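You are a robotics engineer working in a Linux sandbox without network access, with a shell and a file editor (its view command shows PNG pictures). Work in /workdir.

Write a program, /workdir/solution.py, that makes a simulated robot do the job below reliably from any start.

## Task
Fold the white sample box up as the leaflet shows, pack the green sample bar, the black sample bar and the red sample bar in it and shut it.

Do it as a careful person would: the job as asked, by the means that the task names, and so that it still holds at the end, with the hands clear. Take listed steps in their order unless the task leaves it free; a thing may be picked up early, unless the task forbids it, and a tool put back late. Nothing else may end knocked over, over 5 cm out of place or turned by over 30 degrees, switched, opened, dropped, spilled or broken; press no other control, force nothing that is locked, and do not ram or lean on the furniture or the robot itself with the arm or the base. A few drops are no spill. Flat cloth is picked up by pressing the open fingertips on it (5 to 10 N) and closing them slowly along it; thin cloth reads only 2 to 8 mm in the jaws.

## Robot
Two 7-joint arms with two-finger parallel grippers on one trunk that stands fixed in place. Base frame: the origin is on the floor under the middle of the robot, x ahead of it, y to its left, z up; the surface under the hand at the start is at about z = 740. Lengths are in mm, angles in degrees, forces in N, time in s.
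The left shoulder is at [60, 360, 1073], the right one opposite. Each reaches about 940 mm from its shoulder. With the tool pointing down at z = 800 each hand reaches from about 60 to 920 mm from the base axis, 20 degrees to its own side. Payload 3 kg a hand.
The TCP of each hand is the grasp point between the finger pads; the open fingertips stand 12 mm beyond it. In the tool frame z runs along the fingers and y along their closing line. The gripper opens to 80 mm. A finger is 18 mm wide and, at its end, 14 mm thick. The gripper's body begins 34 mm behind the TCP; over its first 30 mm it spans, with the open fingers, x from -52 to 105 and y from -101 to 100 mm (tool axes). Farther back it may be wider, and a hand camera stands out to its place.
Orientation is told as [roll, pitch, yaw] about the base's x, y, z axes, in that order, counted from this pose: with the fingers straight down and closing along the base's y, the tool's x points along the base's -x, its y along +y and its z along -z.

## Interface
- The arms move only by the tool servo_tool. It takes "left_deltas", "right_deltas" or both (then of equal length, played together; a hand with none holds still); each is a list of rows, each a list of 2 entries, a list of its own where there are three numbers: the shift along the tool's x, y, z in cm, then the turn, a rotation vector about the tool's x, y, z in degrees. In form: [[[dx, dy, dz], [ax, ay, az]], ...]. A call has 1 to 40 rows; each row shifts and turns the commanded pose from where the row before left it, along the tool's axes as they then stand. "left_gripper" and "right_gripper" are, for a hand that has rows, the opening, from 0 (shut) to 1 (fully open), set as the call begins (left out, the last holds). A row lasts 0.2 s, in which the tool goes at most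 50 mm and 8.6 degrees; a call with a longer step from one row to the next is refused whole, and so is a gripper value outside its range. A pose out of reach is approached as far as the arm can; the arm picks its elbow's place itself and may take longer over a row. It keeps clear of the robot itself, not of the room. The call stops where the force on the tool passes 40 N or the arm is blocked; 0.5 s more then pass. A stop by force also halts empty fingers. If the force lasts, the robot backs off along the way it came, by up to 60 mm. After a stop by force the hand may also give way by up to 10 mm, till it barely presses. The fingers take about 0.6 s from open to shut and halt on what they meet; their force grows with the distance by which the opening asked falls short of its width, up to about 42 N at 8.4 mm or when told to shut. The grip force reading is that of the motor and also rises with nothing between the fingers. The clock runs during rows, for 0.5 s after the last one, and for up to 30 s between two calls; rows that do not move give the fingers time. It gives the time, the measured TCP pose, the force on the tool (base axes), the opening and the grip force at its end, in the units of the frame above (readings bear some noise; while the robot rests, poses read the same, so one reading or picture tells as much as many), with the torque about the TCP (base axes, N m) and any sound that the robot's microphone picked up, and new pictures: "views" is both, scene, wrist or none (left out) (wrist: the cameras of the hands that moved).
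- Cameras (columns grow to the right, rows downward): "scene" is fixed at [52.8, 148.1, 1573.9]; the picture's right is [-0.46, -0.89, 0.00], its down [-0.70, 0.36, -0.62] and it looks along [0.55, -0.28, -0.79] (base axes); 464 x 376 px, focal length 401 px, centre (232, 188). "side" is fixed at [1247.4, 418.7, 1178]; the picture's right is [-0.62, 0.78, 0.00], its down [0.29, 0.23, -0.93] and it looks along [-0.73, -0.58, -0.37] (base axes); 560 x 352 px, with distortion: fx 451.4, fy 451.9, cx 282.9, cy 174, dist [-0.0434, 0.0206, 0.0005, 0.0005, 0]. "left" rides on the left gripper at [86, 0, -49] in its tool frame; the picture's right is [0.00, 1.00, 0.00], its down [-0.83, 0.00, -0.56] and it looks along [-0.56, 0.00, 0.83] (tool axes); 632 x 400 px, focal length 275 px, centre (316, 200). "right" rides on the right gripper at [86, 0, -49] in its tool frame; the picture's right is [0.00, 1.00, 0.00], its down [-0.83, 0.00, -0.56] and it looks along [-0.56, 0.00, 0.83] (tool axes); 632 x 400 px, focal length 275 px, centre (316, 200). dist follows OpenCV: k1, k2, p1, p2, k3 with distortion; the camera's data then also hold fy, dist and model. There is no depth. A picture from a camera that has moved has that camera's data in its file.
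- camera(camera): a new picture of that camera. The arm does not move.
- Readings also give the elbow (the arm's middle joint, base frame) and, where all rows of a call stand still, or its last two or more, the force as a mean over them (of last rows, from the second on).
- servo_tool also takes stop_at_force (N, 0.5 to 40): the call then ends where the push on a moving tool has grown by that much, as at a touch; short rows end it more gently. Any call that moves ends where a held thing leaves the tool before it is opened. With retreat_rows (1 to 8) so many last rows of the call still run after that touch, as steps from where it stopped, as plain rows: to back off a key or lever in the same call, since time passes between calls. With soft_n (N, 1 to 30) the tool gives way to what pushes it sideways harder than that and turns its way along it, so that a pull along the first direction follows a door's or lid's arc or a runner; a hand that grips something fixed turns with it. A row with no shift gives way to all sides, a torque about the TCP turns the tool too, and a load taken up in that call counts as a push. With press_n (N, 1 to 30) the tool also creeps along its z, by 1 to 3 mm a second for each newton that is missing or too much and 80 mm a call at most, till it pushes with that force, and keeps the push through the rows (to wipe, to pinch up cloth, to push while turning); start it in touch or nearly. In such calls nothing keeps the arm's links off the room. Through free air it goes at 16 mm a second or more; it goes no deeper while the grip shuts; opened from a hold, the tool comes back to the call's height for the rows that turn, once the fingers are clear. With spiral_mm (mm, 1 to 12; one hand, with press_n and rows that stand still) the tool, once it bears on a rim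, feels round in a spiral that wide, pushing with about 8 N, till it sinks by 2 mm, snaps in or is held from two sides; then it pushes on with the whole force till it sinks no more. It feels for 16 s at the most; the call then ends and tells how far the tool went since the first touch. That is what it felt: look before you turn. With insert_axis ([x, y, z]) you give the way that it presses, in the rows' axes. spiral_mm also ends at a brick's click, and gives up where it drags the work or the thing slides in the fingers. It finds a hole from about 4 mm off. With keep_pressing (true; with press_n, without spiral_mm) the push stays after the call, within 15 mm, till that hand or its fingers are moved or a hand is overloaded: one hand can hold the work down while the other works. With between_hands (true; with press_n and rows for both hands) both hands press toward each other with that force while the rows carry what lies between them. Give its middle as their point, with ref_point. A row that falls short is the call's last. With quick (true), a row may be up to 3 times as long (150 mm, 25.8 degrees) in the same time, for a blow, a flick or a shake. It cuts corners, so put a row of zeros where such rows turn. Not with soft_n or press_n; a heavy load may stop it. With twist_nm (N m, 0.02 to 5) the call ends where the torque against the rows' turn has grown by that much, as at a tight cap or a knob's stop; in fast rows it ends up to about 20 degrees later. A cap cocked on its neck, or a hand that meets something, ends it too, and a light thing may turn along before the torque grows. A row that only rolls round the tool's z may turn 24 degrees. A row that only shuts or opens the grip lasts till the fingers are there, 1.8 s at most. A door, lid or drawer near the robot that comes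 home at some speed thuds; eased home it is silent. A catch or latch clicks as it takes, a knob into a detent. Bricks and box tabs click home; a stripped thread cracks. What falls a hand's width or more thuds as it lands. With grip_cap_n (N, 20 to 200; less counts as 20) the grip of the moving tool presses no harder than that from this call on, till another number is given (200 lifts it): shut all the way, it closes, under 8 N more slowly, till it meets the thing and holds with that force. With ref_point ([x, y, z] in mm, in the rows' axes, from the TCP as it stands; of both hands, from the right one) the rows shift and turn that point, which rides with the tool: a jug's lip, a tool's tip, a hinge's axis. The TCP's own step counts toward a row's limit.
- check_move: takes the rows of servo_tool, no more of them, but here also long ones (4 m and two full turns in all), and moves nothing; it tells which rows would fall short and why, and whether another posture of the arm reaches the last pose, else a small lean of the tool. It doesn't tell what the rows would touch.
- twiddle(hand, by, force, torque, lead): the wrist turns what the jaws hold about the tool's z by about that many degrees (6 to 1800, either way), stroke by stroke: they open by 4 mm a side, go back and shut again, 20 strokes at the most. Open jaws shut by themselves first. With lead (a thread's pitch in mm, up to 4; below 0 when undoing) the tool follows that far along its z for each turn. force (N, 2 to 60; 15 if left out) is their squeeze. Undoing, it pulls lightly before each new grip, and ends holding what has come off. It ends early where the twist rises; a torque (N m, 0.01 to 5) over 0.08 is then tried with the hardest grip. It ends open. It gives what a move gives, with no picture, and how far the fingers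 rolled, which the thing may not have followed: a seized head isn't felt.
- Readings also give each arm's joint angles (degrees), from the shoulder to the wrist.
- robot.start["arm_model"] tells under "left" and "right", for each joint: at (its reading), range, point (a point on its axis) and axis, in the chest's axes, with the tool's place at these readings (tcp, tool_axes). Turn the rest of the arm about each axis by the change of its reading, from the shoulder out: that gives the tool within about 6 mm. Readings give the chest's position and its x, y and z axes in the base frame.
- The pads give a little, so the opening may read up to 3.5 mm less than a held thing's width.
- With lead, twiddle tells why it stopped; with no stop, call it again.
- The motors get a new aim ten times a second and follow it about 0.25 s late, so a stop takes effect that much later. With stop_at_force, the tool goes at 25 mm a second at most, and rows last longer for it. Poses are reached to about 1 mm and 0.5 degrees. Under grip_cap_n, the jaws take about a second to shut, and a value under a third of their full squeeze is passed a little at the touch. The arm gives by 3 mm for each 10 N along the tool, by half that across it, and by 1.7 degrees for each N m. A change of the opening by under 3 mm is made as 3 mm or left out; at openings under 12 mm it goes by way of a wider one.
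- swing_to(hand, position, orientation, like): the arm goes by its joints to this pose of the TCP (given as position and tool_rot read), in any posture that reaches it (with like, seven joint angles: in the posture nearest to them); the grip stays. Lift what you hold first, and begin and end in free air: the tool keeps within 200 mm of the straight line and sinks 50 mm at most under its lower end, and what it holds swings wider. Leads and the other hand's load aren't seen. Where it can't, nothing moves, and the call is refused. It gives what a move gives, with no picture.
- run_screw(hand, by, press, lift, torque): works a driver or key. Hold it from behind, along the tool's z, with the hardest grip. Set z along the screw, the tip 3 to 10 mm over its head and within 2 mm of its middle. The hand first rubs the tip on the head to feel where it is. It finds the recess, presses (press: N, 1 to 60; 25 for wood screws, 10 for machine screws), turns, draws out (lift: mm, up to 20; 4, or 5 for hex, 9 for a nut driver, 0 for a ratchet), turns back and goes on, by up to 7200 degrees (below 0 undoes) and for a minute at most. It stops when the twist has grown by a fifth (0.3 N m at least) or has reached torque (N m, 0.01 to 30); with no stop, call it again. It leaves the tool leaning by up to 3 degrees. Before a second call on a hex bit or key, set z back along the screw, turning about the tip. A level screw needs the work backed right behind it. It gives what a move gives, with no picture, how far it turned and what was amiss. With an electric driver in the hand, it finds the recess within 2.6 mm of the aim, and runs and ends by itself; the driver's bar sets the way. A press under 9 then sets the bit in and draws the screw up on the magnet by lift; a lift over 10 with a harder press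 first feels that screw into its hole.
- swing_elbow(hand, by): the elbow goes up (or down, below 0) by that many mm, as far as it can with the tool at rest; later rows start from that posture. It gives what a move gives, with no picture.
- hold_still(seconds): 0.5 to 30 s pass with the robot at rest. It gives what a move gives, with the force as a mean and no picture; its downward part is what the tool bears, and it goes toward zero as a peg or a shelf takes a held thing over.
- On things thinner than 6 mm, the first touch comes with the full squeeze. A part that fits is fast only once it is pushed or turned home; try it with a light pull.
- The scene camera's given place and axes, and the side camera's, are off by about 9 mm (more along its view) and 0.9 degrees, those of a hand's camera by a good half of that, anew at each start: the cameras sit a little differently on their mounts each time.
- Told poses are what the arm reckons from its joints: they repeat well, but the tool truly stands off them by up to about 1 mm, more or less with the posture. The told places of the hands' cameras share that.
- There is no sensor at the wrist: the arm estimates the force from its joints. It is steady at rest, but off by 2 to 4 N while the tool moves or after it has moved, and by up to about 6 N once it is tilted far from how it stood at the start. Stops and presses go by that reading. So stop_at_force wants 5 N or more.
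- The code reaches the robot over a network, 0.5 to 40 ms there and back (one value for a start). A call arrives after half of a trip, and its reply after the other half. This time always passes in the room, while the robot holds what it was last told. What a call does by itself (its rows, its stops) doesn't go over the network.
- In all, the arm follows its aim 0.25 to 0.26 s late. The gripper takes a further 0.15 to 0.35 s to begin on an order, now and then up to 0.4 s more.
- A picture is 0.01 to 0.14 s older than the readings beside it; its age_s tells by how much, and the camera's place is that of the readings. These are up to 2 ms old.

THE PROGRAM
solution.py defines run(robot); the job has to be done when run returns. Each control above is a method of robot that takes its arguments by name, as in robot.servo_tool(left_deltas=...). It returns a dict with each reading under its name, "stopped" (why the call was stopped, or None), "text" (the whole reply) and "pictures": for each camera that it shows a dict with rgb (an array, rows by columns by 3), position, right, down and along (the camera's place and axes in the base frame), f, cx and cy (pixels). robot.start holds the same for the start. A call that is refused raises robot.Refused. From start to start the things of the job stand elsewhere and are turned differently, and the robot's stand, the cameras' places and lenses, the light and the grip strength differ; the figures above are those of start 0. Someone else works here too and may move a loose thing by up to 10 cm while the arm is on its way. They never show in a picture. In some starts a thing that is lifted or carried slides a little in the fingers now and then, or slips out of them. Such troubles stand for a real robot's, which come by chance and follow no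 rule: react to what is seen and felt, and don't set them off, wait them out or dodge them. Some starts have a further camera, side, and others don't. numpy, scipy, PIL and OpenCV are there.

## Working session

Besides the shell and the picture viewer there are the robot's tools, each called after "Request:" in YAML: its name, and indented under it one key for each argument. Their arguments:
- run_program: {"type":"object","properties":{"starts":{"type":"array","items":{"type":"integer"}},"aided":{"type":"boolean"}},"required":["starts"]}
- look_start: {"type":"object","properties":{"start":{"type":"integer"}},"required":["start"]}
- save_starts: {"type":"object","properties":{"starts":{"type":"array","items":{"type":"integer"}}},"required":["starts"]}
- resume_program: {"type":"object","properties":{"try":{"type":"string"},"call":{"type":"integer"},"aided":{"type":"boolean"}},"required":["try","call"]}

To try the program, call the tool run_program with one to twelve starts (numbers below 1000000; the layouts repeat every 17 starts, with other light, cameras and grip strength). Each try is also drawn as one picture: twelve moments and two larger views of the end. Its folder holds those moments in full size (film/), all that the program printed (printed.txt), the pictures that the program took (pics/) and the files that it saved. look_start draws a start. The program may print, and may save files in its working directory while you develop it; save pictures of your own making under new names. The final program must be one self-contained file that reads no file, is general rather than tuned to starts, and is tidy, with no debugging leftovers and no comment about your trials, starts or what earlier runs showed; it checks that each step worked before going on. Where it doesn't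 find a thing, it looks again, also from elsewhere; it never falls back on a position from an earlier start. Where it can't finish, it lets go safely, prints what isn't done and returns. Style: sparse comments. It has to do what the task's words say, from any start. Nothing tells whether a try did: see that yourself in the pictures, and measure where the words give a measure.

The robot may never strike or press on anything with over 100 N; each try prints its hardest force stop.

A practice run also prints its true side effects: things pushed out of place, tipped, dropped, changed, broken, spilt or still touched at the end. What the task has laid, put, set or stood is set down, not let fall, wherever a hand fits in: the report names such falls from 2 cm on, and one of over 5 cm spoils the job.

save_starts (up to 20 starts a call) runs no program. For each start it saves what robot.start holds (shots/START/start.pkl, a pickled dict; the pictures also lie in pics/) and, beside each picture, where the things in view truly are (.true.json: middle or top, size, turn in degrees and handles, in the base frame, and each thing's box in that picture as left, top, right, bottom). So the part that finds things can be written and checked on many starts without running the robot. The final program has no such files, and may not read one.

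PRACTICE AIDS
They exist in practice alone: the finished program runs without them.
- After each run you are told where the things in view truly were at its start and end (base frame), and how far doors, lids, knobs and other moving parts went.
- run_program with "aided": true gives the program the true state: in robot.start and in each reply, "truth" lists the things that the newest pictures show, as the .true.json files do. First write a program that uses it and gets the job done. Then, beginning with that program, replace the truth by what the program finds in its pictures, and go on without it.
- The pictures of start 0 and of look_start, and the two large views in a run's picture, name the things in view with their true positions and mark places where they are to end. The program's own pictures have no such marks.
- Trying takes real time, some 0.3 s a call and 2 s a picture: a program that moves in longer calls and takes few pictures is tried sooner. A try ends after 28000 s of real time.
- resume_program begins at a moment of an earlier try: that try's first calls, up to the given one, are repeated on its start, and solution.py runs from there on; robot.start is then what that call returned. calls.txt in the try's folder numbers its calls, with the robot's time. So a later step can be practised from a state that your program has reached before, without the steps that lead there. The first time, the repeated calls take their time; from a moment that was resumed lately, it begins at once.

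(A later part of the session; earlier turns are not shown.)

```bash
cd /workdir && sed -n 560,1060p solution.py
```

```text
    def area(self, slabs):
        """How well the colours agree: card where the box is, but for the bars that lie in view on its base."""
        total = 0
        for picture, base in zip(self.pictures, self.bases):
            others = picture.cover(slabs[1:])
            total += picture.card[others].sum() + base[picture.cover(slabs[:1]) & ~others].sum()
        return total

    def score(self, box, angle):
        slabs = box.world(folded(angle))
        contrast = np.vstack([Edges(picture, slabs, BLANK_RIM).contrast(slabs, 1) for picture in self.pictures])
        lines = soft((contrast * (0.8, 1, 0.8)).max(1), 0.05, 0.35) - 0.4
        surprise = sum(min(abs(angle[part] - self.expected[part]) / 25, 1) for part in HINGES)
        return self.area(slabs) / 60 + lines.sum() - 12 * surprise

    def place(self, box, angle):
        slabs = folded(angle)
        values, _ = climb(lambda p: self.area(Frame(*p).world(slabs)), (*box.xy, box.yaw), (8, 8, 3), 3)
        frames = [self.settle(frame, angle, [], (5, 3))[0] for frame in (box, Frame(*values))]
        return max(frames, key=lambda frame: self.score(frame, angle))

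    def settle(self, box, angle, parts, reaches):
        def angles(values):
            return {**angle, **dict(zip(parts, values[3:]))}

        values, share = refine(self.pictures, lambda p: Frame(*p[:3]).world(folded(angles(p))), BLANK_RIM,
                               [*box.xy, box.yaw] + [angle[part] for part in parts],
                               np.r_[9, 9, 3, [2.5] * len(parts)], reaches)
        return Frame(*values[:3]), angles(values), share

    def swing(self, box, angle, part):
        def turned(values):
            return max(({**angle, part: a} for a in values), key=lambda other: self.score(box, other))

        most = SWING[part if isinstance(part, str) else part[0]]
        coarse = turned([angle[part], *range(0, most + 1, 5)])[part]
        return turned(np.clip(around(coarse, 3, 1.5), 0, most))

    def fit(self, box, angle, parts):
        box = self.place(box, angle)
        for _ in range(2):
            start = angle
            for part in parts:
                angle = self.swing(box, angle, part)
            if differ(angle, start) < 10:
                break
            box = self.place(box, angle)
        box, angle, share = self.settle(box, angle, parts, (3, 2))
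        return self.score(box, angle), share, box, angle


class Bar(Frame):
    """The frame of a bar's underside; xy is under its middle, and z is 0 when it lies on the table."""

    def __init__(self, x, y, yaw, z=0.0, roll=0.0, pitch=0.0):
        super().__init__(x, y, yaw, z)
        self.values = vec(x, y, yaw, z, roll, pitch)
        self.axes = self.axes @ ry(pitch) @ rx(roll)
        self.origin = self.origin + BAR[2] / 2 * (UP - self.axes[:, 2])
        self.level = z < 9 and max(abs(roll), abs(pitch)) < 8


class BarFit:
    """Fits a bar of one colour to the pictures in which it lies in full view."""

    def __init__(self, pictures, name, guess):
        self.views = [(picture, np.dstack([picture.marble[name], picture.wood, picture.glare]).astype(np.float32))
                      for picture in pictures if picture.shows(guess)]

    def cues(self, bar):
        """The shares of its colour, of wood and of glare on the bar's top and round it, and its outline's sharpness."""
        rows = []
        for picture, maps in self.views:
            top, body, halo = (picture.cover([bar.world(solid)]) for solid in (BRICK[4:], BRICK, HALO))
            rows.append([*cv2.mean(maps, top.view(np.uint8))[:3], *cv2.mean(maps, (halo & ~body).view(np.uint8))[:3],
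                         picture.sharpness(bar.world(BRICK))])
        return np.mean(rows, 0)

    def fit(self, guess, steps):
        free = np.flatnonzero(steps)

        def bar(values):
            full = guess.values.copy()
            full[free] = values
            return Bar(*full)

        def score(values):
            return self.cues(bar(values)) @ (1, -1, 0, -0.6, 0.6, 0, 0.6) - np.abs(bar(values).values[4:]).max() // 50

        values, best = climb(score, guess.values[free], np.take(steps, free), 4)
        return best, bar(values)

    def best(self, guess):
        """The fitted bar and a rating from 0 to 1. Its height and tilt need two views."""
        if not self.views:
            return 0, None
        if len(self.views) == 1:
            _, bar = self.fit(guess, (4, 4, 6, 0, 0, 0))
        else:
            score, bar = self.fit(Bar(*guess.values[:4]), (4, 4, 6, 4, 0, 0))
            if bar.z > 7:
                starts = [Bar(*bar.values[:4], *tilt) for tilt in ((0, 25), (0, -25), (25, 0), (-25, 0))]
                tilted = max((self.fit(start, (4, 4, 6, 4, 8, 8)) for start in starts), key=lambda fit: fit[0])
                bar = tilted[1] if tilted[0] > score + 0.03 else bar
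            else:
                _, bar = self.fit(Bar(*bar.values[:3]), (1, 1, 2, 0, 0, 0))
        return self.cues(bar) @ (0.6, -0.6, 0.2, -0.6, 0, 0, 0.4) - 0.1 * (not bar.level), bar


class Eyes:
    def __init__(self, robot):
        self.robot = robot
        self.cameras = {h: Camera() for h in HANDS}

    def picture(self, h):
        return Picture(self.robot.camera(camera=HANDS[h])['pictures'][HANDS[h]], self.cameras[h])

    @staticmethod
    def box_terms(angle):
        faces = folded(angle)[:, 1]
        inside = (0.8 * faces + 0.2 * faces.mean(1, keepdims=True)).reshape(-1, 3)
        ring = np.unique([(*(corner[:2] + d), 0) for corner in faces.reshape(-1, 3)
                          for d in ((18, 0), (-18, 0), (0, 18), (0, -18))], axis=0)
        hulls = [cv2.convexHull(face[:, :2].astype(np.float32)) for face in faces]
        clear = [max(cv2.pointPolygonTest(hull, tuple(p[:2]), True) for hull in hulls) < -12 for p in ring]
        return [(inside, lambda picture: picture.card), (ring[clear], lambda picture: -picture.card)]

    def find_box(self, pictures, angle, places, yaws):
        terms = self.box_terms(angle)
        box = search(pictures, terms, places, yaws)[0]
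        return search(pictures, terms, box.xy + grid(around(0, 24, 6), around(0, 24, 6)), around(box.yaw, 10, 2))[0]

    def calibrate(self, pictures, box):
        """Finds how the cameras sit on their mounts and how they show white, from several views of the flat blank."""
        def model(values):
            self.cameras[1].mount, self.cameras[-1].mount = values[3:9], values[9:]
            for picture in pictures:
                picture.settle()
            return Frame(*values[:3]).world(BLANK)

        values, share = refine(pictures, model, BLANK_RIM, np.r_[box.xy, box.yaw, np.zeros(12)],
                               np.r_[20, 20, 5, [4, 4, 9, 0.5, 0.5, 0.5] * 2], (16, 12, 9, 6, 3, 2))
        model(values)
        if share < 0.7:
            return None
        box = Frame(*values[:3])
        for camera in self.cameras.values():
            tint = np.median(np.vstack([picture.colour[picture.cover(box.world(BLANK))]
                                        for picture in pictures if picture.camera is camera]), 0)
            camera.wood -= tint - tint.mean()
        return box

    def read_box(self, pictures, box, likely, parts, bars):
        """The box's frame and these hinges' angles, or None; `likely` lists sets of angles, the expected first."""
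        fitter = BoxFit(pictures, bars, likely[0])
        guesses = [angle for k, angle in enumerate(likely) if all(differ(angle, other) > 20 for other in likely[:k])]
        fits = [fitter.fit(box, angle, parts) for angle in guesses]
        if max(share for _, share, _, _ in fits) < 0.7:
            near = box.xy + grid(around(0, 140, 20), around(0, 140, 20))
            fits += [fitter.fit(self.find_box(pictures, angle, near, around(box.yaw, 48, 8)), angle, parts)
                     for angle in guesses]
        _, share, box, angle = max(fits, key=lambda fit: fit[0])
        return (box, angle) if share > 0.6 else None

    @staticmethod
    def table_edge(pictures, point, across, along):
        """The outermost place where the wood ends; a view from outside also shows the table's side."""
        found = []
        lines = [np.array([[(*point(a + d * across.step, b), TABLE) for b in along] for a in across]) for d in (-2, 2)]
        for picture in pictures:
            inner, outer = map(picture.project, lines)
            step = picture.pick(picture.wood, inner) - picture.pick(picture.wood, outer)
            score = np.convolve((step * picture.sees(inner) * picture.sees(outer)).mean(1), np.ones(5) / 5, 'same')
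            if score.max() > 0.25:
                found.append(score.argmax())
        return across[int(np.percentile(found, 30))] if found else None

    def table_edges(self, pictures):
        left = self.table_edge(pictures, lambda y, x: (x, y), range(-100, 300, 2), range(300, 850, 10))
        if left is None:
            return None, None
        return left, self.table_edge(pictures, lambda x, y: (x, y), range(400, 100, -2), range(left - 300, left, 10))

    @staticmethod
    def find_leaflets(pictures):
        """The leaflets on either side of the bars; each frame lies under the middle of one's lower edge."""
        leaflets = []
        for end, xs in ((1, range(600, 900, 6)), (-1, range(800, 1100, 6))):
            page = [(x, 9) for x in range(-120, 0, 14)] + [(-7, z) for z in (20, 35, 50, 70, 90)]
            table = [(x, 10) for x in range(-120, 20, 14)] + [(14, y) for y in (0, -10, -20)]
            terms = [(np.array([(end * x, -0.58 * z, z + 3) for x, z in page]), lambda picture: picture.card),
                     (np.array([(end * x, y, 0) for x, y in table]), lambda picture: -picture.card)]
            corner = search(pictures, terms, grid(xs, range(-560, -150, 6)), range(-20, 21, 4))[0]
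            values, share = refine(pictures, lambda p: Frame(*p).world(LEAFLET), PAGE_RIM,
                                   (*corner.world((-211 * end, 0, 0))[:2], corner.yaw), vec(9, 9, 3), (6, 3, 2))
            if share > 0.3:
                leaflets.append(Frame(*values))
        return leaflets

    @staticmethod
    def find_bar(pictures, name, places, known):
        """The bar of this colour, where it was known to be or at one of the places, or None."""
        fits = [(0.5, None)]
        if known is not None:
            rating, bar = BarFit(pictures, name, known).best(known)
            unmoved = bar is not None and np.linalg.norm(bar.xy - known.xy) < 8
            if unmoved and rating > 0.5:
                return bar
            fits.append((rating + 0.1 * unmoved, bar))
        height = np.full(len(places), TABLE + BAR[2])
        places = places[np.max([p.pick(p.marble[name], p.project(np.c_[places, height])) for p in pictures], 0) > 0.5]
        top = np.c_[grid((-38, -30, -10, 10, 30, 38), (-15, 0, 15)), np.full(18, BAR[2])]
        ring = np.c_[np.r_[grid((-30, 0, 30), (-33, 33)), grid((-56, 56), (-10, 10))], np.full(10, 12)]
        terms = [(top, lambda p: p.marble[name] - p.wood), (ring, lambda p: -0.6 * p.marble[name])]
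        guesses = [Bar(*frame.xy, frame.yaw) for frame in search(pictures, terms, places, range(0, 180, 10))]
        fits += [BarFit(pictures, name, guess).best(guess) for guess in guesses]
        return max(fits, key=lambda fit: fit[0])[1]


def on_lid(back, lid, r, depth=0.0):
    """(u, z) of the point r along the lid and `depth` inside it, at these two hinge angles."""
    (c0, s0), (c1, s1) = cs(back), cs(back + lid)
    return -BASE_U - WALL * c0 - r * c1 + depth * s1, CARD / 2 + WALL * s0 + r * s1 + depth * c1


def ramp(*keys, n=6):
    """Rows of values running evenly from each key to the next."""
    keys = np.array(keys, float)
    return [a + (b - a) * (k + 1) / n for a, b in zip(keys, keys[1:]) for k in range(n)]


def corner_drop(turn):
    """How far the lowest corner of the shut fingertips lies under their middle."""
    return np.abs(turn[2, :2]) @ (8, 13)


def signed(beyond):
    """Distance from a block, given how far a point lies beyond each of its faces; below 0 inside it."""
    return np.linalg.norm(np.maximum(beyond, 0), axis=-1) + np.minimum(beyond.max(-1), 0)


def gap_to(points, frame, half):
    """Distance of points on the table from a rectangle."""
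    return signed(np.abs((points - frame.xy) @ frame.axes[:2, :2]) - half)


def outline(frame, half):
    ring = [(a, b) for a in np.linspace(-1, 1, 7) for b in np.linspace(-1, 1, 7) if 1 in (abs(a), abs(b))]
    return frame.xy + (np.array(ring) * half) @ frame.axes[:2, :2].T


class Job:
    def __init__(self, robot):
        self.arms = Arms(robot)
        self.eyes = Eyes(robot)
        self.box = None
        self.seen = dict.fromkeys(HINGES, 0.0)
        self.angle = dict(self.seen)
        self.mishaps = []
        self.bars = {}
        self.crowded = set()
        self.leaflets = []
        self.left_edge = self.near_edge = None
        self.pictures = []
        self.locked = False
        self.doing, self.attempt, self.refusals = 'finding the box', 0, 0

    # Looking

    def view(self, frame, u, v, z, yaw=90):
        """Pictures from both hands, held side by side over the frame."""
        arms = self.arms
        poses = {h: frame.pose((u, v * h, z), rz(-yaw * h)) for h in HANDS}
        try:
            arms.move({h: [arms.raised(h, 110), poses[h]] for h in HANDS}, rest=1)
        except Blocked:
            self.let_go()
        for h in HANDS:
            arms.straighten(h, poses[h])
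        arms.sync()
        return [self.eyes.picture(h) for h in HANDS]

    def overview(self, x=520):
        return self.view(Frame(x, -90), 0, 205, 380)

    def survey(self):
        self.arms.move({h: [self.arms.raised(h, 380)] for h in HANDS}, grip=0)
        for x in (520, 580, 460):
            pictures = self.overview(x)
            places = grid(range(380, 780, 20), range(-400, 200, 20))
            self.box = self.eyes.find_box(pictures, self.angle, places, range(-90, 91, 8))
            over = Frame(520, self.box.xy[1])
            pictures += self.view(over, 120, 150, 330, 180) + self.view(over, -120, 150, 330, 0)
            self.box = self.eyes.calibrate(pictures, self.box)
            self.left_edge, self.near_edge = self.eyes.table_edges(pictures)
            if None not in (self.box, self.left_edge, self.near_edge):
                self.scan_bars()
                return
        raise Stuck('the flat box and the edges of the table were not found')

    def look(self, doubt=False):
        """Finds the box and reads its hinge angles. Doubt or a surprise gets a second view."""
        fixed = LOCKED if self.locked else ('top', 'inner') if self.arms.clicks >= 2 else ()
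        loose = [part for part in HINGES if part not in fixed]
        packed = [bar for bar in self.bars.values() if self.in_box(bar)]
        likely = [self.angle, self.seen] + [{**self.seen, **change} for change in self.mishaps]
        self.pictures, self.mishaps = [], []
        for attempt in range(4):
            u, z = ((-50, 280), (50, 380))[attempt % 2]
            new = self.view(Frame(*self.box.xy), u, 135, z) if attempt < 2 else self.overview(440 + 40 * attempt)
            self.pictures = self.pictures[-2:] + new
            if attempt == 0 and (doubt or self.angle['lid'] > 50):
                continue
            found = self.eyes.read_box(self.pictures, self.box, likely, loose, packed)
            if found and (attempt or differ(found[1], self.angle) < 20):
                self.box, self.seen = found
                self.angle = dict(self.seen)
                return
        raise Stuck('the box is lost from sight')

    def note_bar(self, pictures, name, places=None):
        """Finds a bar at one of the places, or else round where it was last seen; forgets it if it isn't there."""
        known = self.bars.pop(name, None)
        if places is None:
            places = known.xy + grid(around(0, 120, 5), around(0, 120, 5))
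        bar = self.eyes.find_bar(pictures, name, places, known)
        if bar is not None:
            self.bars[name] = bar
        return bar

    def scan_bars(self, x=660):
        pictures = self.view(Frame(x, self.left_edge - 230), 0, 150, 380, 0)
        for name in SLOTS:
            if name not in self.bars or any(picture.shows(self.bars[name]) for picture in pictures):
                self.note_bar(pictures + self.pictures, name, grid(range(350, 1050, 6), range(-560, self.left_edge, 6)))
        return pictures

    # Steps

    def work(self):
        self.survey()
        self.look()
        for s in HANDS:
            self.step('folding up a side', self.past(('side', s), 62), lambda: self.fold_side(s), self.first_place)
        for f in (-1, 1):
            for s in HANDS:
                self.step('turning in an ear', self.past(('ear', s, f), 62), lambda: self.fold_ear(s, f),
                          self.first_place)
        self.step('rolling over the front wall', self.is_locked, self.fold_front, self.front_place)
        self.locked = True
        self.angle.update(LOCKED)
        for s in HANDS:
            self.step('creasing a back ear', self.past(('ear', s, -1), 85), lambda: self.tuck_ear(s), self.lid_place)
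        self.step('folding up the flap', self.past('flap', 74), self.fold_flap, self.lid_place)
        for s in HANDS:
            self.step('folding up a wing', self.past(('wing', s), 38), lambda: self.fold_wing(s), self.lid_place)
        self.step('raising the back wall', self.past('back', 28), self.raise_back, self.lid_place)
        self.leaflets = self.eyes.find_leaflets(self.scan_bars())
        self.look()
        for name in [*SLOTS] * 2:  # packing one bar can shift another
            self.step(f'packing the {name} bar', lambda: self.packed(name), lambda: self.pack(name),
                      self.last_place, tries=14)
        self.step('shutting the lid', self.is_shut, self.shut, self.last_place, tries=8)

    def past(self, part, angle):
        return lambda: self.angle[part] > angle

    def step(self, name, done, act, place, tries=6):
        """Repeats an action, with the box at its place, till a look shows that it has worked."""
        self.doing, self.attempt, self.refusals, moves = name, 0, 0, 0
        while not done():
            if self.attempt == tries or moves == 8:
                raise Stuck('it did not work after several tries')
            try:
                if self.astray(place()):
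                    moves += 1
                    (self.shift if self.locked else self.drag)(place())
                else:
                    self.attempt += 1
                    act()
            except (Blocked, self.arms.robot.Refused) as why:
                print(f'{name}: {why}')
                self.refusals += 'out of reach' in str(why)
                self.let_go()
                self.look(doubt=True)
            else:
                self.look()

    def let_go(self):
        arms, clear = self.arms, 200 if self.locked else 105
        for h in HANDS:
            try:
                width = float(arms.read(h, 'grip_width'))
                if width > 1:
                    arms.grip(h, 80 if width > 8 and not self.locked else min(width + 10, 80))
                if arms.tip(h)[2] < TABLE + clear:
                    back = shifted(arms.aim[h], -50 * arms.aim[h][1][:, 2])
                    arms.go(h, shifted(arms.aim[h], 8 * UP), back, step=10)
                    arms.go(h, arms.raised(h, clear), step=25)
            except (Blocked, arms.robot.Refused):
                arms.sync()

    # Where the box is worked on: at the table's left edge, far from the leaflet and short of the bars

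    def place(self, x, room):
        nearest = min((outline(bar, BAR[:2] / 2)[:, 0].min() for bar in self.bars.values()
                       if gap_to(bar.xy, self.box, (BASE_U, BASE_V)) > 0), default=np.inf)
        return Frame(np.clip(nearest - room, x - 40, x), self.left_edge - 92)

    def first_place(self):
        return self.place(500, 210)

    def front_place(self):
        return self.first_place() if self.angle['front'] < 12 else self.box

    def lid_place(self):
        # The flap's edge must lie well on the table or well beyond it, for a finger to catch it.
        length = BASE_U + WALL + LID + FLAP
        on, off = self.near_edge + length + 36, self.near_edge + length - 18
        return self.place(max(on, 575) if on < 600 else min(off, 575), 115)

    def last_place(self):
        return Frame(545, self.left_edge - 92) if self.angle['lid'] < 50 else self.box

    def astray(self, place):
        return np.linalg.norm(self.box.xy - place.xy) > 11 or abs(self.box.yaw - place.yaw) > 3.5

    def slide_box(self, place, poses):
        """Moves the hands that hold the box as one with it; `poses` gives them for a box frame."""
        n = int(max(np.linalg.norm(place.xy - self.box.xy) / 12, abs(wrap(place.yaw - self.box.yaw)) / 2.5)) + 1
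        rows = [poses(self.box.toward(place, (k + 1) / n)) for k in range(n)]
        self.arms.move({h: [row[h] for row in rows] for h in rows[0]}, rest=2)
        self.box = place

    def drag(self, place):
        """Slides the blank under two fingertips, one behind the other."""
        def strain(spots):
            cost = 0
            for box in (self.box, place):
                at = {h: box.world((*spots[h], 0))[:2] for h in HANDS}
                far = np.array([np.linalg.norm(at[h] - shoulder(h)) for h in HANDS])
                cost += (3 * np.maximum(far - 760, 0) + 0.3 * np.maximum(470 - far, 0)).sum()
                cost += 3 * max(at[-1][1] - at[1][1], 0)
                cost += 3 * sum(max(self.near_edge + 30 - x, 0) for x, _ in at.values())
            return cost

        def poses(box, z):
            return {h: box.pose((*spots[h], z), sideways(h, 10)) for h in HANDS}

        arms = self.arms
        options = [{f: (u, 12 * f + 8), -f: (u - 225, 8 - 12 * f)} for f in HANDS for u in (30, 110)]
        spots = sorted(options, key=strain)[self.refusals % len(options)]
        arms.move({h: [pose] for h, pose in poses(self.box, 70).items()}, grip=0)
        arms.move({h: [pose] for h, pose in poses(self.box, 9).items()}, guard=12)
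        if arms.lean(dict.fromkeys(HANDS, -UP), 10, 7, 16) is None:
            raise Blocked('no card under the fingers')
        held = {h: (self.box.local(p), self.box.axes.T @ axes) for h, (p, axes) in arms.aim.items()}
        self.slide_box(place, lambda box: {h: (box.world(p), box.axes @ axes) for h, (p, axes) in held.items()})

    def pinch_front(self, h, v=0, lean=0):
        def pose(box, z=18):
            return box.pose((BASE_U - 3.2, v, z), sideways(h, lean))

        self.arms.go(h, pose(self.box, 100), pose(self.box, 58), grip=34, step=30)
        self.arms.go(h, pose(self.box), guard=12)
        if not 7 < self.arms.grip(h, 5, 5) < 16:
            raise Blocked('the front wall is not between the fingers')
        return pose

    def unpinch(self, h, pose):
        self.arms.grip(h, 34, 3)
        self.arms.go(h, pose(self.box, 110), grip=34, step=25)

    def shift(self, place):
        h = 1 if self.box.xy[1] > 0 else -1
        pose = self.pinch_front(h)
        self.slide_box(place, lambda box: {h: pose(box)})
        self.unpinch(h, pose)

    # Folding

    def hold_down(self, h, u, v, turn, force, other):
        """Pins the card with shut fingers while the other hand waits at the pose `other`."""
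        arms = self.arms
        z = CARD + corner_drop(turn)
        arms.move({h: [self.box.pose((u, v + 25 * h, 105), turn)], -h: [other]}, grip=0)
        arms.go(h, self.box.pose((u, v, 60), turn), self.box.pose((u, v, z + 5), turn), guard=14)
        if arms.lean({h: -UP}, force + 2 * min(self.attempt - 1, 2), 7, 26) is None:
            raise Blocked('no card under the fingers')

    def lift_edge(self, h, hinge, heading, length, turn, angle, holder):
        """Catches a panel's free edge with the outside of the shut fingers.

        Returns a function that gives the hand's pose for the panel's angle.
        """
        arms, out = self.arms, rz(heading)[:, 0]

        def pose(a, r, lift=0):
            c, s = cs(a)
            return self.box.pose(vec(*hinge, CARD / 2) + out * (r * c + 14) + UP * (r * s - 2 * max(c, 0) + lift), turn)
```

```bash
cd /workdir && sed -n 1060,1600p solution.py | head -c 29500
```

```text
            return self.box.pose(vec(*hinge, CARD / 2) + out * (r * c + 14) + UP * (r * s - 2 * max(c, 0) + lift), turn)

        def beside(lift):
            c, s = cs(angle)
            at_edge = pose(angle, length - 10, lift - min((length - 10) * s, 5))
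            return shifted(at_edge, self.box.axes @ out * (10 * c + 6))

        self.hold_down(-h, *holder, beside(95))
        arms.go(h, beside(45))
        arms.go(h, beside(5), guard=12)
        free = arms.read(h, 'ft_force')[2]
        arms.go(h, beside(-0.7), step=0.8, rest=1)
        # A finger that slides on the table judders, so it is set just clear of where it has felt it.
        floor, lift = arms.tip(h)[2], np.interp(arms.read(h, 'ft_force')[2] - free, (0, 1, 8), (0.3, 1.2, 3))
        # An arm that pulls toward its body rises a little, so that push is aimed downward.
        inward = -self.box.axes @ out - 0.17 * max(out[0], 0) * UP
        arms.go(h, beside(lift + 2), beside(lift - 0.7), shifted(beside(lift - 0.7), 4 * inward), step=1.4, rest=1)
        high = arms.tip(h)[2] - floor - 0.3
        if high > 0.4:
            arms.go(h, shifted(arms.aim[h], -high * UP), step=0.8, rest=1)
        gone = arms.lean({h: inward}, 12 + 2 * min(self.attempt, 2), 3, 24 if angle < 15 else 12)
        if gone is None and angle < 15:
            raise Blocked('the edge was missed')
        first = length + 2 - gone if angle < 15 else length - 10
        return lambda a: pose(a, np.interp(a, (50, 85), (first, length - 10)))

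    def start_angle(self, part):
        return self.angle[part] if self.angle[part] > 6 else 0

    def fold_over(self, h, part, hinge, length, holder, top, hold):
        angle = self.start_angle(part)
        pose = self.lift_edge(h, hinge, 90 * h, length, np.eye(3), angle, holder)
        self.arms.go(h, *[pose(a) for a in np.linspace(angle, top, int((top - angle) / 5) + 2)[1:]], rest=2)
        if hold:
            self.arms.wait(hold)
        away = shifted(pose(0.45 * top), self.box.axes @ vec(0, 22 * h, 8))
        self.arms.go(h, *[pose(a) for a in np.linspace(top, 0.55 * top, 6)], away, shifted(away, 70 * UP))
        self.angle[part] = 0.56 * top

    def fold_side(self, s):
        # Card springs back to under 0.6 of its deepest fold, so creases are overbent and held.
        self.fold_over(s, ('side', s), (35, s * (BASE_V - 0.5)), WALL, (-35, -s * 44, sideways(-s, 12), 22), 142, 5)

    def lid_holder(self, h, u, v, yaw, roll, lean):
        return u, -h * v, rz(-h * yaw) @ ry(-roll) @ sideways(h, lean), 22

    def fold_wing(self, s):
        # The wings are left springy: their rubbing on the sides is what keeps the lid shut.
        self.fold_over(s, ('wing', s), (-205, s * LID_V), WING, self.lid_holder(-s, -167, -43, 38, -12, 19),
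                       92 + 6 * self.attempt, 0)

    def fold_flap(self):
        arms, angle, top, h = self.arms, self.start_angle('flap'), 155, 1 if self.box.xy[1] < 25 else -1
        hinge, out, r = vec(-BASE_U - WALL - LID, 15 * h, CARD / 2), vec(-1, 0, 0), FLAP - 10

        def spun(t):
            c, s = cs(t)
            return self.box.pose(hinge + out * (2 + 14 * c + 8 * s) + UP * (r - 4), ry(-t / 9) @ rz(h * (t - 90)))

        def over(a):
            c, s = cs(a)
            return self.box.pose(hinge + (r - 2) * (out * c + UP * s) + 9 * (out * s - UP * c), ry(-10), (0, 0, 3))

        pose = self.lift_edge(h, hinge[:2], 180, FLAP, rz(-90 * h), angle, self.lid_holder(-h, -170, -42, 47, 13, 21))
        arms.go(h, *[pose(a) for a in np.linspace(angle, 85, 18)[1:]], *[spun(t) for t in range(0, 91, 15)],
                *[over(a) for a in np.linspace(95, top, 16)], rest=2)
        arms.wait(5)
        arms.go(h, *[over(a) for a in np.linspace(top, 90, 7)], shifted(over(90), 80 * UP))
        self.angle['flap'] = 0.58 * top

    def fold_ear(self, s, f):
        """Turns an ear in with the fingers loosely astride it; f is 1 at the front, -1 at the back."""
        arms, side, start = self.arms, self.angle['side', s], self.start_angle(('ear', s, f))

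        def pose(a, z=27, wall=86):
            lean, (c, n), d = rx(-s * (90 - wall)), cs(a), 39 + 2 * f
            point = vec(f * 74, s * BASE_V, CARD / 2) + lean @ vec(f * c * d, -s * n * d, z)
            return self.box.pose(point, lean @ rz(-s * f * a - (0 if f > 0 else 180 * s)))

        holder = (-180, -s * 8, ry(6) @ sideways(-s, 8)) if f > 0 else (150, -s * 20, rz(s * 20) @ sideways(-s, 12))
        self.hold_down(-s, *holder, 12, pose(start, 110))
        arms.go(s, pose(start, 55, side), grip=26, rest=2)
        arms.go(s, pose(start, 27, side), guard=12)
        arms.go(s, pose(start), grip=6, rest=4)
        self.angle['ear', s, f] = 80
        arms.go(s, *[pose(a) for a in np.arange(start + 5, 146, 5)], guard=15)
        arms.wait(5)
        arms.go(s, *[pose(a) for a in range(138, 80, -7)], pose(85, 90), grip=14)

    def tuck_ear(self, s):
        """Overbends a back ear till it rests square and no longer stands in the back wall's way."""
        def pose(a, z=40, back=0):
            c, n = cs(a)
            return self.box.pose((-74 - 34 * c - 1.5 * n - back, s * (BASE_V - 34 * n + 1.5 * c - 9), z),
                                 sideways(s, 13), (0, 14 * s, -4))

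        arms, start, top = self.arms, min(self.angle['ear', s, -1], 80), 155 + 3 * self.attempt
        arms.go(s, self.box.pose((-140, 130 * s, 150), sideways(s, 13)), grip=0)
        held = self.pinch_front(-s, -55 * s, 20)
        arms.go(s, pose(start, 105, 8), pose(start, 70, 8), step=25)
        arms.go(s, pose(start, 40, 8), guard=12)
        arms.go(s, *[pose(a) for a in np.linspace(start, top, 14)], rest=2)
        arms.wait(4)
        arms.go(s, *[pose(a) for a in np.linspace(top, 85, 7)], pose(85, 40, 4), pose(85, 115, 4))
        self.unpinch(-s, held)
        self.angle['ear', s, -1] = 91

    def at_front(self, u, z, tilt=0, y=0, lean=0):
        """Left hand astride the front wall; y picks the point across the fingertips."""
        return self.box.pose((u, 24, z), ry(tilt) @ sideways(1, lean), (0, y, 12))

    def is_rolled(self):
        return self.angle['front'] > 76  # only its tabs keep the wall from springing back

    def is_locked(self):
        return self.is_rolled() and self.arms.clicks >= (2 if self.attempt < 3 else 1)

    def fold_front(self):
        arms, at = self.arms, self.at_front
        self.mishaps = [{'front': 45, 'top': 50, 'inner': inner} for inner in (20, 60)] + [{'front': 30}]
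        if self.is_rolled():
            arms.go(1, at(73.5, 100), at(73.5, 58), grip=40, step=30)
            arms.go(1, at(73.5, 8), guard=15)
        else:
            arms.clicks = 0
            edge = folded(self.angle)[list(PANELS).index('inner'), :, 1].mean(0)[::2] - (BASE_U, CARD / 2)
            if bearing(edge) < 65 or edge[1] > 75:
                self.lift_front(edge)
            else:
                self.right_front()
            for key in ((50, 32, 12, 30), (53, 26, 0, 26), (53, 18, 0, 26), (53, 8, 0, 26)):
                load = self.bear_on(*key)
            z = 8 + np.clip(load, 0, 10) / 3  # the inner wall has to rise as its tabs scrape along the base
            for tilt, width, grip in ((0, 22, 16), (6, 19, 10), (6, 15, 6), (0, 11, 4)):
                arms.go(1, at(78.5, z, tilt, width / 2), grip=grip, rest=6, guard=25)
        self.angle.update(LOCKED)
        self.seat_tabs()
        if arms.clicks >= 2:
            self.mishaps = []

    def lift_front(self, edge):
        """Raises the wall by its free edge; the leading finger carries that over till the other is behind the wall."""
        arms, at = self.arms, self.at_front
        start, turn = bearing(edge) if bearing(edge) > 6 else 0, rz(-42) @ ry(-12) @ sideways(-1, 17)
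        if start < 65:
            self.lift_edge(1, (BASE_U, 24), 0, np.linalg.norm(edge), sideways(1), start, (-42, -4, turn, 22))
            lift = [(cs(a), 82 - max(0, a - 25) * 0.2) for a in np.arange(start + 2, 72, 2.5)]
            arms.go(1, *[at(BASE_U + r * c, CARD / 2 + r * s - 2 * c, 0, -14) for (c, s), r in lift])
        else:
            self.hold_down(-1, -42, -4, turn, 22, at(130, 130, 0, -14))
            arms.go(1, at(130, 68, 0, -14), at(110, 68, 0, -14), step=15)
        arms.go(1, at(86, 70, 5, -37), grip=46, rest=3)
        arms.go(1, *[at(*key, -37) for key in ((68, 71, 18), (54, 69, 27), (42, 68, 33))], guard=25)
        if self.pass_ears() < 5 and start < 65:
            raise Blocked('the edge has slipped off the finger')
        arms.go(-1, self.box.pose((-50, -12, 25), turn), self.box.pose((-90, -130, 140), rz(-42) @ sideways(-1)))

    def right_front(self):
        """Stands a half rolled wall up from outside, with all of it between the open fingers."""
        def pose(a, gap=0, width=80):
            (c, s), off = cs(a), 3 + gap
            return self.at_front(BASE_U + 36 * c + off * s, max(CARD / 2 + 36 * s - off * c, 21),
                                 np.interp(a, (60, 90), (35, 43)), width / 2, 13)

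        arms, start = self.arms, min(self.angle['front'], 80)
        entry = pose(start, 9)
        self.hold_down(-1, -165, -20, sideways(-1, 6), 18, shifted(entry, 90 * UP))
        arms.go(1, shifted(entry, 55 * UP + self.box.axes @ vec(15, 0, 0)), grip=80, rest=3)
        arms.go(1, entry, guard=12)
        arms.go(1, *[pose(a) for a in np.linspace(start, 90, 12)], guard=25)
        for width in (68, 56, 44):
            arms.go(1, pose(90, 0, width), grip=width, rest=3, guard=25)
        self.pass_ears()

    def bear_on(self, u, z, tilt, width):
        """Puts the leading fingertip at (u, z), on the inner wall. Returns how hard it is borne up there."""
        self.arms.go(1, self.at_front(u, z, tilt, -width / 2), grip=width, rest=3, guard=25)
        return self.arms.read(1, 'ft_force')[2]

    def pass_ears(self):
        """Each press draws the sides up but wedges the ears in under the inner wall; easing off frees them.

        Returns the greatest load that the finger has felt.
        """
        loads = [self.bear_on(43, 60, 35, 44)]
        for u, width, force in ((51, 37, 14), (48, 35, 15), (48, 33, 17), (49, 35, 19), (47, 33, 21)):
            for z in (55, 43, 39, 35, 31):
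                loads.append(self.bear_on(u, z, 28, width))
                if loads[-1] > force:
                    break
            if loads[-1] <= force:
                break
        return max(loads)

    def seat_tabs(self):
        """The left hand rocks the squeezed wall to start the tabs in their slots; the right presses them home."""
        def above(v, z):
            return self.box.pose((64, v, z), ry(5) @ sideways(-1, 39))

        arms, at = self.arms, self.at_front
        for _ in range(3):
            if arms.grip(1, 0) > 12:  # the tabs have caught on the base; a tilt lifts the inner wall
                arms.go(1, at(73.5, 12), grip=28, rest=3)
                arms.grip(1, 0, 6)
                arms.go(1, at(73.5, 13, 10), at(73.5, 11), step=3)
        if not 7 < arms.read(1, 'grip_width') < 14:
            raise Blocked('the double wall is not between the fingers')
        aside = self.box.axes @ vec(0, min(-140 - self.box.local(arms.tip(-1))[1], 0), 0)
        arms.go(-1, arms.raised(-1, 20), shifted(arms.raised(-1, 30), aside), self.stand_by(-1), grip=0)
        arms.straighten(-1, self.stand_by(-1))
        arms.go(-1, above(-120, 110), above(-70, 73))
        arms.go(-1, above(-70, 60), guard=15)
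        arms.go(1, at(73.5, 2), at(73.5, 2, -10), step=2, rest=2)
        arms.lean({-1: -UP}, 14, 8, 22)
        for width in (10, 0, 10):  # held loosely, the inner wall can slide down between the pads
            if arms.clicks < 2:
                arms.go(1, at(73.5, 9), grip=width, rest=5)
            if arms.clicks < 2 and width:
                arms.lean({-1: -UP}, 8, 1, 6)
        arms.go(1, at(73.5, 9), grip=20, rest=4)
        arms.go(1, at(73.5, 14), grip=70, rest=3)
        arms.go(1, at(73.5, 100, lean=10), step=25)
        arms.go(-1, above(-70, 68), above(-80, 110), step=20)

    # The lid

    def on_wing(self, s, back, lid, v, depth, lean, tilt=0):
        """Shut fingers with the inner edge of their tips at v, `depth` inside the lid's plane."""
        u, z = on_lid(back, lid, 108, depth)
        return self.box.pose((u, s * v, z), ry(tilt) @ sideways(s, lean), (-9, 0, 12))

    def behind_wing(self, s, back, lid, v, lean, out=0):
        """Fingertips against the outside of a wing that flares from the lid."""
        c, n = cs(min(self.angle['wing', s], 62))
        depth = ((v - LID_V) * n - CARD / 2) / c - 14 * cs(back + lid)[1]
        return self.on_wing(s, back, lid, v + out, depth, lean)

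    def raise_back(self):
        arms, start = self.arms, max(self.angle['back'] - 8, 0)
        keys = (start, 0, 101, 40), (start + 20, 0, 99, 40), (60, 3, 98, 38), (90, 12, 98, 35)
        aside = self.box.pose((-185, 165, 140), sideways(1, 25))
        arms.go(1, aside, grip=0)
        held = self.pinch_front(-1, -55, 20)
        arms.go(1, self.behind_wing(1, *keys[0], 35), step=25)
        arms.go(1, *[self.behind_wing(1, *key) for key in [keys[0]] + ramp(*keys, n=8)], step=10, rest=2)
        arms.wait(5)
        down = ramp(keys[-1], (35, 0, 99, 38), n=10)
        arms.go(1, *[self.behind_wing(1, *key) for key in down], self.behind_wing(1, *down[-1], 45), aside)
        self.unpinch(-1, held)
        self.angle['back'] = 48

    def is_shut(self):
        return self.angle['back'] > 82 and self.angle['lid'] > 85 and min(self.angle['wing', s] for s in HANDS) > 60

    def shut(self):
        if self.angle['back'] < 78 or self.angle['lid'] < 60:
            self.lower_lid()
            return
        if self.angle['back'] + self.angle['lid'] < 171:
            self.tuck_flap()
        self.press_lid()

    def lower_lid(self):
        """Takes the lid by its wings, squeezes them square and leads them in between the sides."""
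        arms, back, lid = self.arms, self.angle['back'] - 8, self.angle['lid']
        entry = {s: self.behind_wing(s, back, lid, 104, 38, 38) for s in HANDS}
        arms.move({s: [shifted(entry[s], vec(30, 0, 90)), entry[s]] for s in HANDS}, grip=0, step=25)
        keys = (back, lid, 104, 38), (90, 10, 107, 30)
        arms.move({s: [self.behind_wing(s, *key) for key in [keys[0]] + ramp(*keys, n=16)] for s in HANDS}, step=10)
        arms.move({s: [self.on_wing(s, 90, 10, 94, 2, 30)] for s in HANDS}, step=3)
        squeeze = arms.lean({s: self.box.axes @ vec(0, -s, 0) for s in HANDS}, 8, 2, 12)
        if squeeze is None:
            raise Blocked('the lid is not between the fingers')
        keys = ramp((10, 0), (35, 22), (55, 30), (74, 30))
        arms.move({s: [self.on_wing(s, 90, a, 94 - squeeze, 2, 30, tilt) for a, tilt in keys] for s in HANDS}, rest=2)
        away = {s: self.on_wing(s, 90, 74, 118, 2, 30, 30) for s in HANDS}
        arms.move({s: [away[s]] for s in HANDS}, step=5)
        arms.move({s: [shifted(away[s], 110 * UP)] for s in HANDS}, step=25)
        self.angle.update(back=90, lid=74)
        self.angle.update({('wing', s): 88 for s in HANDS})

    def tuck_flap(self):
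        """The left hand bends the flap in behind the front wall while the right presses the lid down."""
        def guide(u, z=55):
            return self.box.pose((u, 55, z), ry(18) @ rz(-180), (-9, 0, 12))

        def press(lid, lift=0):
            u, z = on_lid(90, lid, 105, -CARD / 2)
            return self.box.pose((u, -55, z + lift), ry(lid - 90) @ sideways(-1, 32), (9, 0, 12))

        arms, start = self.arms, self.angle['back'] + self.angle['lid'] - 90
        arms.move({1: [guide(90, 200), guide(85)], -1: [press(start, 110), press(start, 16)]}, grip=0, step=25)
        arms.go(1, guide(62.5), guard=12)
        arms.go(-1, press(start), press(80), guard=14)
        arms.go(1, guide(85, 57), guide(95, 130), step=15)
        arms.go(-1, press(80, 60), step=20)
        arms.move({h: [self.stand_by(h)] for h in HANDS})
        self.angle.update(back=90, lid=80)

    def press_lid(self):
        arms, h = self.arms, 1 if self.box.xy[1] > 0 else -1
        u, z = on_lid(self.angle['back'], self.angle['lid'], 115, -CARD)
        arms.go(h, self.box.pose((u, 0, z + 70)), self.box.pose((u, 0, z + 22)), grip=0, step=30)
        arms.go(h, self.box.pose((42, 0, 39)), feel=12)
        if arms.tip(h)[2] > TABLE + 54:
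            raise Blocked('something holds the lid up')
        arms.wait(2)
        arms.go(h, arms.raised(h, 60), self.box.pose((70, 0, 54)), step=8)
        arms.lean({h: -UP}, 28, 8, 26)  # squares the wall top
        arms.go(h, arms.raised(h, 70), step=8)
        self.angle['lid'] = 90

    # The bars

    def in_box(self, bar):
        """Whether a bar lies flat on the base and leaves room for the lid's flap and wings."""
        corners = (outline(bar, BAR[:2] / 2) - self.box.xy) @ self.box.axes[:2, :2]
        return bar.level and bool((np.abs(corners) < (60, 86)).all())

    def is_square(self, bar):
        return abs(wrap(bar.yaw - self.box.yaw, 180)) < 12

    def packed(self, name):
        for key, bar in list(self.bars.items()):
            if any(picture.shows(bar) for picture in self.pictures):
                self.note_bar(self.pictures, key)
        bar = self.bars.get(name)
        if bar is None or not self.in_box(bar):
            return False
        v = self.box.local(bar.origin)[1]
        return SLOTS[name] == 0 or (v / SLOTS[name] > 0.88 and self.is_square(bar))

    def room_for(self, name, bar):
        """The least gap between the open fingers round a bar and the other bars and the walls."""
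        tips, shanks = outline(bar, (10, 42)), outline(bar, (11, 50))
        gaps = [gap_to(tips, other, BAR[:2] / 2).min() for key, other in self.bars.items() if key != name]
        walls = gap_to(shanks, self.box, (BASE_U, BASE_V))
        return min(gaps + [-walls.max() - 3 if gap_to(bar.xy, self.box, (BASE_U, BASE_V)) < 0 else walls.min() - 8])

    def nearer_hand(self, xy):
        h = min(HANDS, key=lambda h: np.linalg.norm(xy - shoulder(h)))
        return h, np.linalg.norm(xy - shoulder(h))

    def clearance(self, pose):
        """How far the hand and its forearm keep from the leaflets and from what lies on the table, up to 25 mm."""
        position, axes = pose
        hand, stem = position + HAND @ axes.T, position - np.outer((130, 170, 207), axes[:, 2])
        forearm = vec(*shoulder(self.nearer_hand(position[:2])[0]), 1330) - stem[-1]
        wrist = stem[-1] + 88 * axes[:, :2] @ cs(bearing(forearm @ axes))
        gaps = [25, hand[:, 2].min() - TABLE - 10]
        for leaflet in self.leaflets:
            for points, radius in ((hand, 0), (stem, 52), (wrist + np.outer((0, 0.12, 0.24), forearm), 80)):
                x, y, z = (leaflet.local(points) @ rx(-60)).T
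                gaps.append(signed(np.c_[np.abs(x) - 211, -y - 302, z]).min() - radius)
        return min(gaps)

    def grasp(self, h, bar):
        """The hand's turn, in the bar's frame, for gripping it across its width, and how good that grip is."""
        yaw = -h * bar.yaw + h * bearing(bar.xy - shoulder(h))
        turns = [(rz(half), wrap(yaw + half - 70) + 70) for half in (0, 180)]
        options = [(turn, self.clearance(bar.pose((0, 0, 6), turn)) - abs(wrist - 110) / 40)
                   for turn, wrist in turns if -75 < wrist < 212]
        return max(options, key=lambda option: option[1])

    def pack(self, name):
        if name not in self.bars:
            for x in (660, 540, 740):
                self.scan_bars(x)
                if name in self.bars:
                    return
            raise Blocked('the bar is not to be seen')
        bar = self.bars[name]
        h, distance = self.nearer_hand(bar.xy)
        outer = [self.box.local(self.bars[key].origin)[1] for key in SLOTS if SLOTS[key] and key in self.bars]
        near_box = gap_to(bar.xy, self.box, (BASE_U, BASE_V)) < 0
        if SLOTS[name] == 0 and len(outer) == 2 and min(map(abs, outer)) < 56 and not near_box:
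            self.spread(h, np.mean(outer))
        elif bar.level and (distance > REACH or name in self.crowded or self.room_for(name, bar) < 2
                            or self.grasp(h, bar)[1] < 12):
            self.slide_bar(h, name)
        else:
            self.carry_bar(h, name)

    def stand_by(self, h):
        return Frame(*self.box.xy).pose((-30, 250 * h, 330), sideways(h))

    def hover(self, h, name, pose):
        """Moves over a bar and looks again, as it may have been moved. Returns the bar and the picture."""
        arms, before = self.arms, self.bars[name]
        arms.move({h: [arms.raised(h, 200), shifted(pose, 70 * UP), pose], -h: [self.stand_by(-h)]}, rest=1)
        picture = self.eyes.picture(h)
        if self.note_bar([picture], name) is None:
            self.bars[name] = before
            arms.go(h, max((shifted(pose, 60 * UP + y * pose[1][:, 1]) for y in (-40, 40)), key=self.clearance), rest=1)
            picture = self.eyes.picture(h)
            if self.note_bar([picture], name) is None:
                raise Blocked('the bar is no longer there')
        bar = self.bars[name]
        if np.linalg.norm(bar.xy - before.xy) > 12 or abs(wrap(bar.yaw - before.yaw)) > 12:
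            raise Blocked('the bar has moved')
        return bar, picture

    def slide_bar(self, h, name):
        """Draws a bar to a spot where it can be gripped, with a fingertip on its top."""
        def pose(xy, z, twist=0, lean=0):
            d = xy - shoulder(h)
            tilt = np.interp(np.linalg.norm(d) + lean / 2, (755, 875, 900), (0, 35, 47))
            turn = rz(bearing(d)) @ rx(-lean) @ ry(-tilt) @ rz(h * (twist - 180))
            return ROOM.pose((*xy, z + corner_drop(turn)), turn)

        def off_middle(axes):
            # As far toward the shoulder as the reach needs, with the fingertips' lowest corner still on the top.
            corner = axes[:2, :2] @ (-np.sign(axes[2, :2]) * (8, 13))
            offsets = grid(range(-36, 37, 2), range(-12, 13, 2)) @ bar.axes[:2, :2].T - corner
            stretch = np.maximum(np.linalg.norm(bar.xy + offsets - shoulder(h), axis=1) - 901, 0)
            return offsets[np.argmin(np.abs(offsets @ bar.axes[:2, :2]) @ (0.1, 1) + 10 * stretch)]

        def drawn_back(*how):
            touch = pose(bar.xy, top, *how)
            return shifted(touch, touch[1] @ vec(-15, 0, -115))

        def stance(poses):
            return max(grid((0, -25, 25, 50, 75), (0, 10, 20, 30, 40)),
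                       key=lambda how: min(map(self.clearance, poses(*how))) - np.abs(how) @ (0.03, 0.2))

        arms, bar = self.arms, self.bars[name]
        top = bar.z + BAR[2]
        arms.grip(h, 0, 0)
        bar, picture = self.hover(h, name, drawn_back(*stance(lambda *how: [drawn_back(*how)])))
        way = self.free_way(name, bar, picture)
        there, how = Bar(*way[-1], bar.yaw, bar.z), stance(lambda *how: [pose(xy, top, *how) for xy in way[::2]])
        way += off_middle(pose(bar.xy, top, *how)[1])
        arms.go(h, pose(way[0], top + 100, *how), pose(way[0], top + 30, *how), step=25)
        arms.go(h, pose(way[0], top + 8, *how), guard=12)
        if not arms.go(h, pose(way[0], top - 8, *how), step=1, feel=6):
            raise Blocked('no bar under the finger')
        z = arms.aim[h][0][2] - pose(way[0], 0, *how)[0][2] - 3
        self.bars[name] = there
        self.crowded.discard(name)
        arms.go(h, pose(way[0], z, *how), step=0.6)
        arms.go(h, *[pose(xy, z, *how) for xy in way], rest=1)

    def free_way(self, name, bar, picture):
        """A bar's way home if it is nearly there, else a clear way to a spot within reach with room for the hand."""
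        def course(by, bend, n):
            t = np.linspace(0, 1, n + 1)
            return by * np.c_[t ** bend, 1 - (1 - t) ** bend]

        home = self.box.world((-3, 1.25 * SLOTS[name], 0))[:2] - bar.xy
        if np.linalg.norm(home) < 35 and self.is_square(bar):
            return bar.xy + course(home, 1, 6)
        others = [other for key, other in self.bars.items() if key != name]
        inside = gap_to(bar.xy, self.box, (BASE_U, BASE_V)) < 0
        stands = [Frame(*leaflet.world((0, -97, 0))[:2], leaflet.yaw) for leaflet in self.leaflets]
        clutter = (1 - picture.wood) * ~picture.cover([bar.world(HALO)]) * (not inside)
        best, least = None, np.inf
        for by in grid(range(-220, 61, 10), range(-120, 241, 10)):
            there, length = Bar(*(bar.xy + by), bar.yaw, bar.z), np.linalg.norm(by)
            h, distance = self.nearer_hand(there.xy)
            if distance > REACH - 18 or not (35 if name in self.crowded else 10) <= length < least:
                continue
            tight = max(0, 8 - self.room_for(name, there)) + max(0, 20 - self.grasp(h, there)[1])
            for bend in (1, 3):
                way = (outline(bar, BAR[:2] / 2 + 2) + course(by, bend, 8)[1:, None]).reshape(-1, 2)
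                swept = np.vstack([way, outline(there, (10, 42))])
                rub = (sum(max(0, 2 - gap_to(way, other, BAR[:2] / 2).min()) for other in others)
                       + sum(5 * max(0, 15 - gap_to(way, stand, (211, 97)).min()) for stand in stands)
                       + picture.pick(clutter, picture.project(np.c_[swept, np.full(len(swept), TABLE + 4)])).sum() / 3
                       + max(0, way[:, 1].max() + 5 - self.left_edge) * (not inside))
                cost = length + 30 * (bend - 1) + 10 * rub + 30 * tight
                if cost < least:
                    best, least = course(by, bend, int(bend * length / 8) + 1), cost
        if best is None:
            raise Stuck('the bar is out of reach')
        return bar.xy + best

    def spread(self, h, v):
        """Pushes the two outer bars apart by opening the fingers between them."""
        def pose(v, z):
            return self.box.pose((-3, v, z), rz(-180 * h))

        arms, ahead = self.arms, self.box.axes @ vec(60, 0, 0)
        arms.move({h: [shifted(pose(v, 200), ahead), pose(v, 30)], -h: [self.stand_by(-h)]}, grip=0)
        arms.go(h, pose(v, 8), guard=10)
        arms.go(h, pose(0, 8), step=4)
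        arms.grip(h, 52, 5)
        arms.go(h, pose(0, 70), shifted(pose(0, 200), ahead), grip=44, step=25)

    def carry_bar(self, h, name):
        def over(z):
            return bar.pose((0, 0, z), turn)

        def slot(z):
            return self.box.pose((-3, SLOTS[name], z), rz(-180 * h))

        arms, bar = self.arms, self.bars[name]
        turn, _ = self.grasp(h, bar)
        arms.grip(h, 54, 0)
        bar, _ = self.hover(h, name, over(110))
        arms.go(h, over(55))
        self.crowded.add(name)
        arms.go(h, over(6), guard=12)
        self.crowded.discard(name)
        if not 34 < arms.grip(h, 0, 5) < 44:
            raise Blocked('the bar is not between the fingers')
        del self.bars[name]
        high = 60 if bar.level else 85
        lifted = shifted(over(6), UP * (high - 6 - bar.z))
        try:
            arms.go(h, lifted, slot(high), slot(32), step=25, carry=True)
            if not arms.go(h, slot(15), feel=7, carry=True):
                arms.go(h, slot(5), step=1.2, feel=7, carry=True)
            if arms.tip(h)[2] > TABLE + 20:
                raise Blocked('something lies in the bar\'s place')
        except Blocked:
            if 34 < arms.read(h, 'grip_width') < 44 and arms.grip(h, 0) > 34:
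                arms.go(h, arms.raised(h, high), lifted, shifted(over(6), 20 * UP), step=20)
                arms.go(h, over(2), feel=7)
            raise
        arms.grip(h, 47)
        self.bars[name] = Bar(*slot(0)[0][:2], self.box.yaw, CARD)
        arms.go(h, slot(70), shifted(slot(200), self.box.axes @ vec(60, 0, 0)), grip=47, step=25)


def run(robot):
    job = Job(robot)
    try:
        job.work()
        print('The box is folded, packed and shut.')
    except (Stuck, Blocked, robot.Refused) as why:
        job.let_go()
        print(f'Not done: {job.doing} and what follows it ({why}).')
```

```bash
cd /workdir && head -5 runs/110_start212/calls.txt | cut -c1-300; grep -n -i "stop" runs/110_start21[2358]/calls.txt | grep -v stop_at_force | cut -c1-300 | head; cat jl.sh; cat odd.sh; cat lg.sh
```

```text
1 1.1 s servo_tool
2 4.5 s servo_tool
3 4.5 s camera
4 4.5 s camera
5 8.2 s servo_tool
#!/bin/bash
# jl.sh RUNDIR a b : calls with joints
python - "$@" <<'P'
import sys
d,a,b=sys.argv[1],int(sys.argv[2]),int(sys.argv[3]); hand=sys.argv[4] if len(sys.argv)>4 else 'LR'
J={}
for l in open(f'/workdir/runs/{d}/joints.txt'):
    n,w,q=eval(l); J[n]=q
for l in open(f'/workdir/runs/{d}/log.txt'):
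    t=l.split()
    if t and t[0]=='>' and a<=int(t[1])<=b:
        s=' '.join(t[1:]); head,rest=s.split(' L[',1); L,R=rest.split(' R[',1)
        print(head,*[f'{k}[{x} q{[round(v) for v in q]}'.replace('.','').replace(',','').replace('[ ','[') for k,x,q in zip('LR',(L,R),J[int(t[1])]) if k in hand])
P
#!/bin/bash
# odd.sh RUN : anomalies only
for d in /workdir/runs/$1*; do echo "== $(basename $d)"
grep -v '^     >' $d/log.txt | awk '/^[0-9]+ [0-9]+s /{ if ($0 ~ /ERR|cpu/ || ($0 !~ / bar |the lid/ && $0 ~ / [2-9] \(/) || $0 ~ / bar [4-9] \(|the lid [3-9] \(/) print; next} {print}' | cut -c1-150; done
#!/bin/bash
# lg.sh RUN [from to] : summary, or call lines
for d in /workdir/runs/$1*; do echo "== $(basename $d)"
if [ -z "$2" ]; then grep -v '^     >' $d/log.txt | cut -c1-170; else awk -v a=$2 -v b=$3 '$1==">" && $2>=a && $2<=b' $d/log.txt | cut -c7-170; fi; done
```

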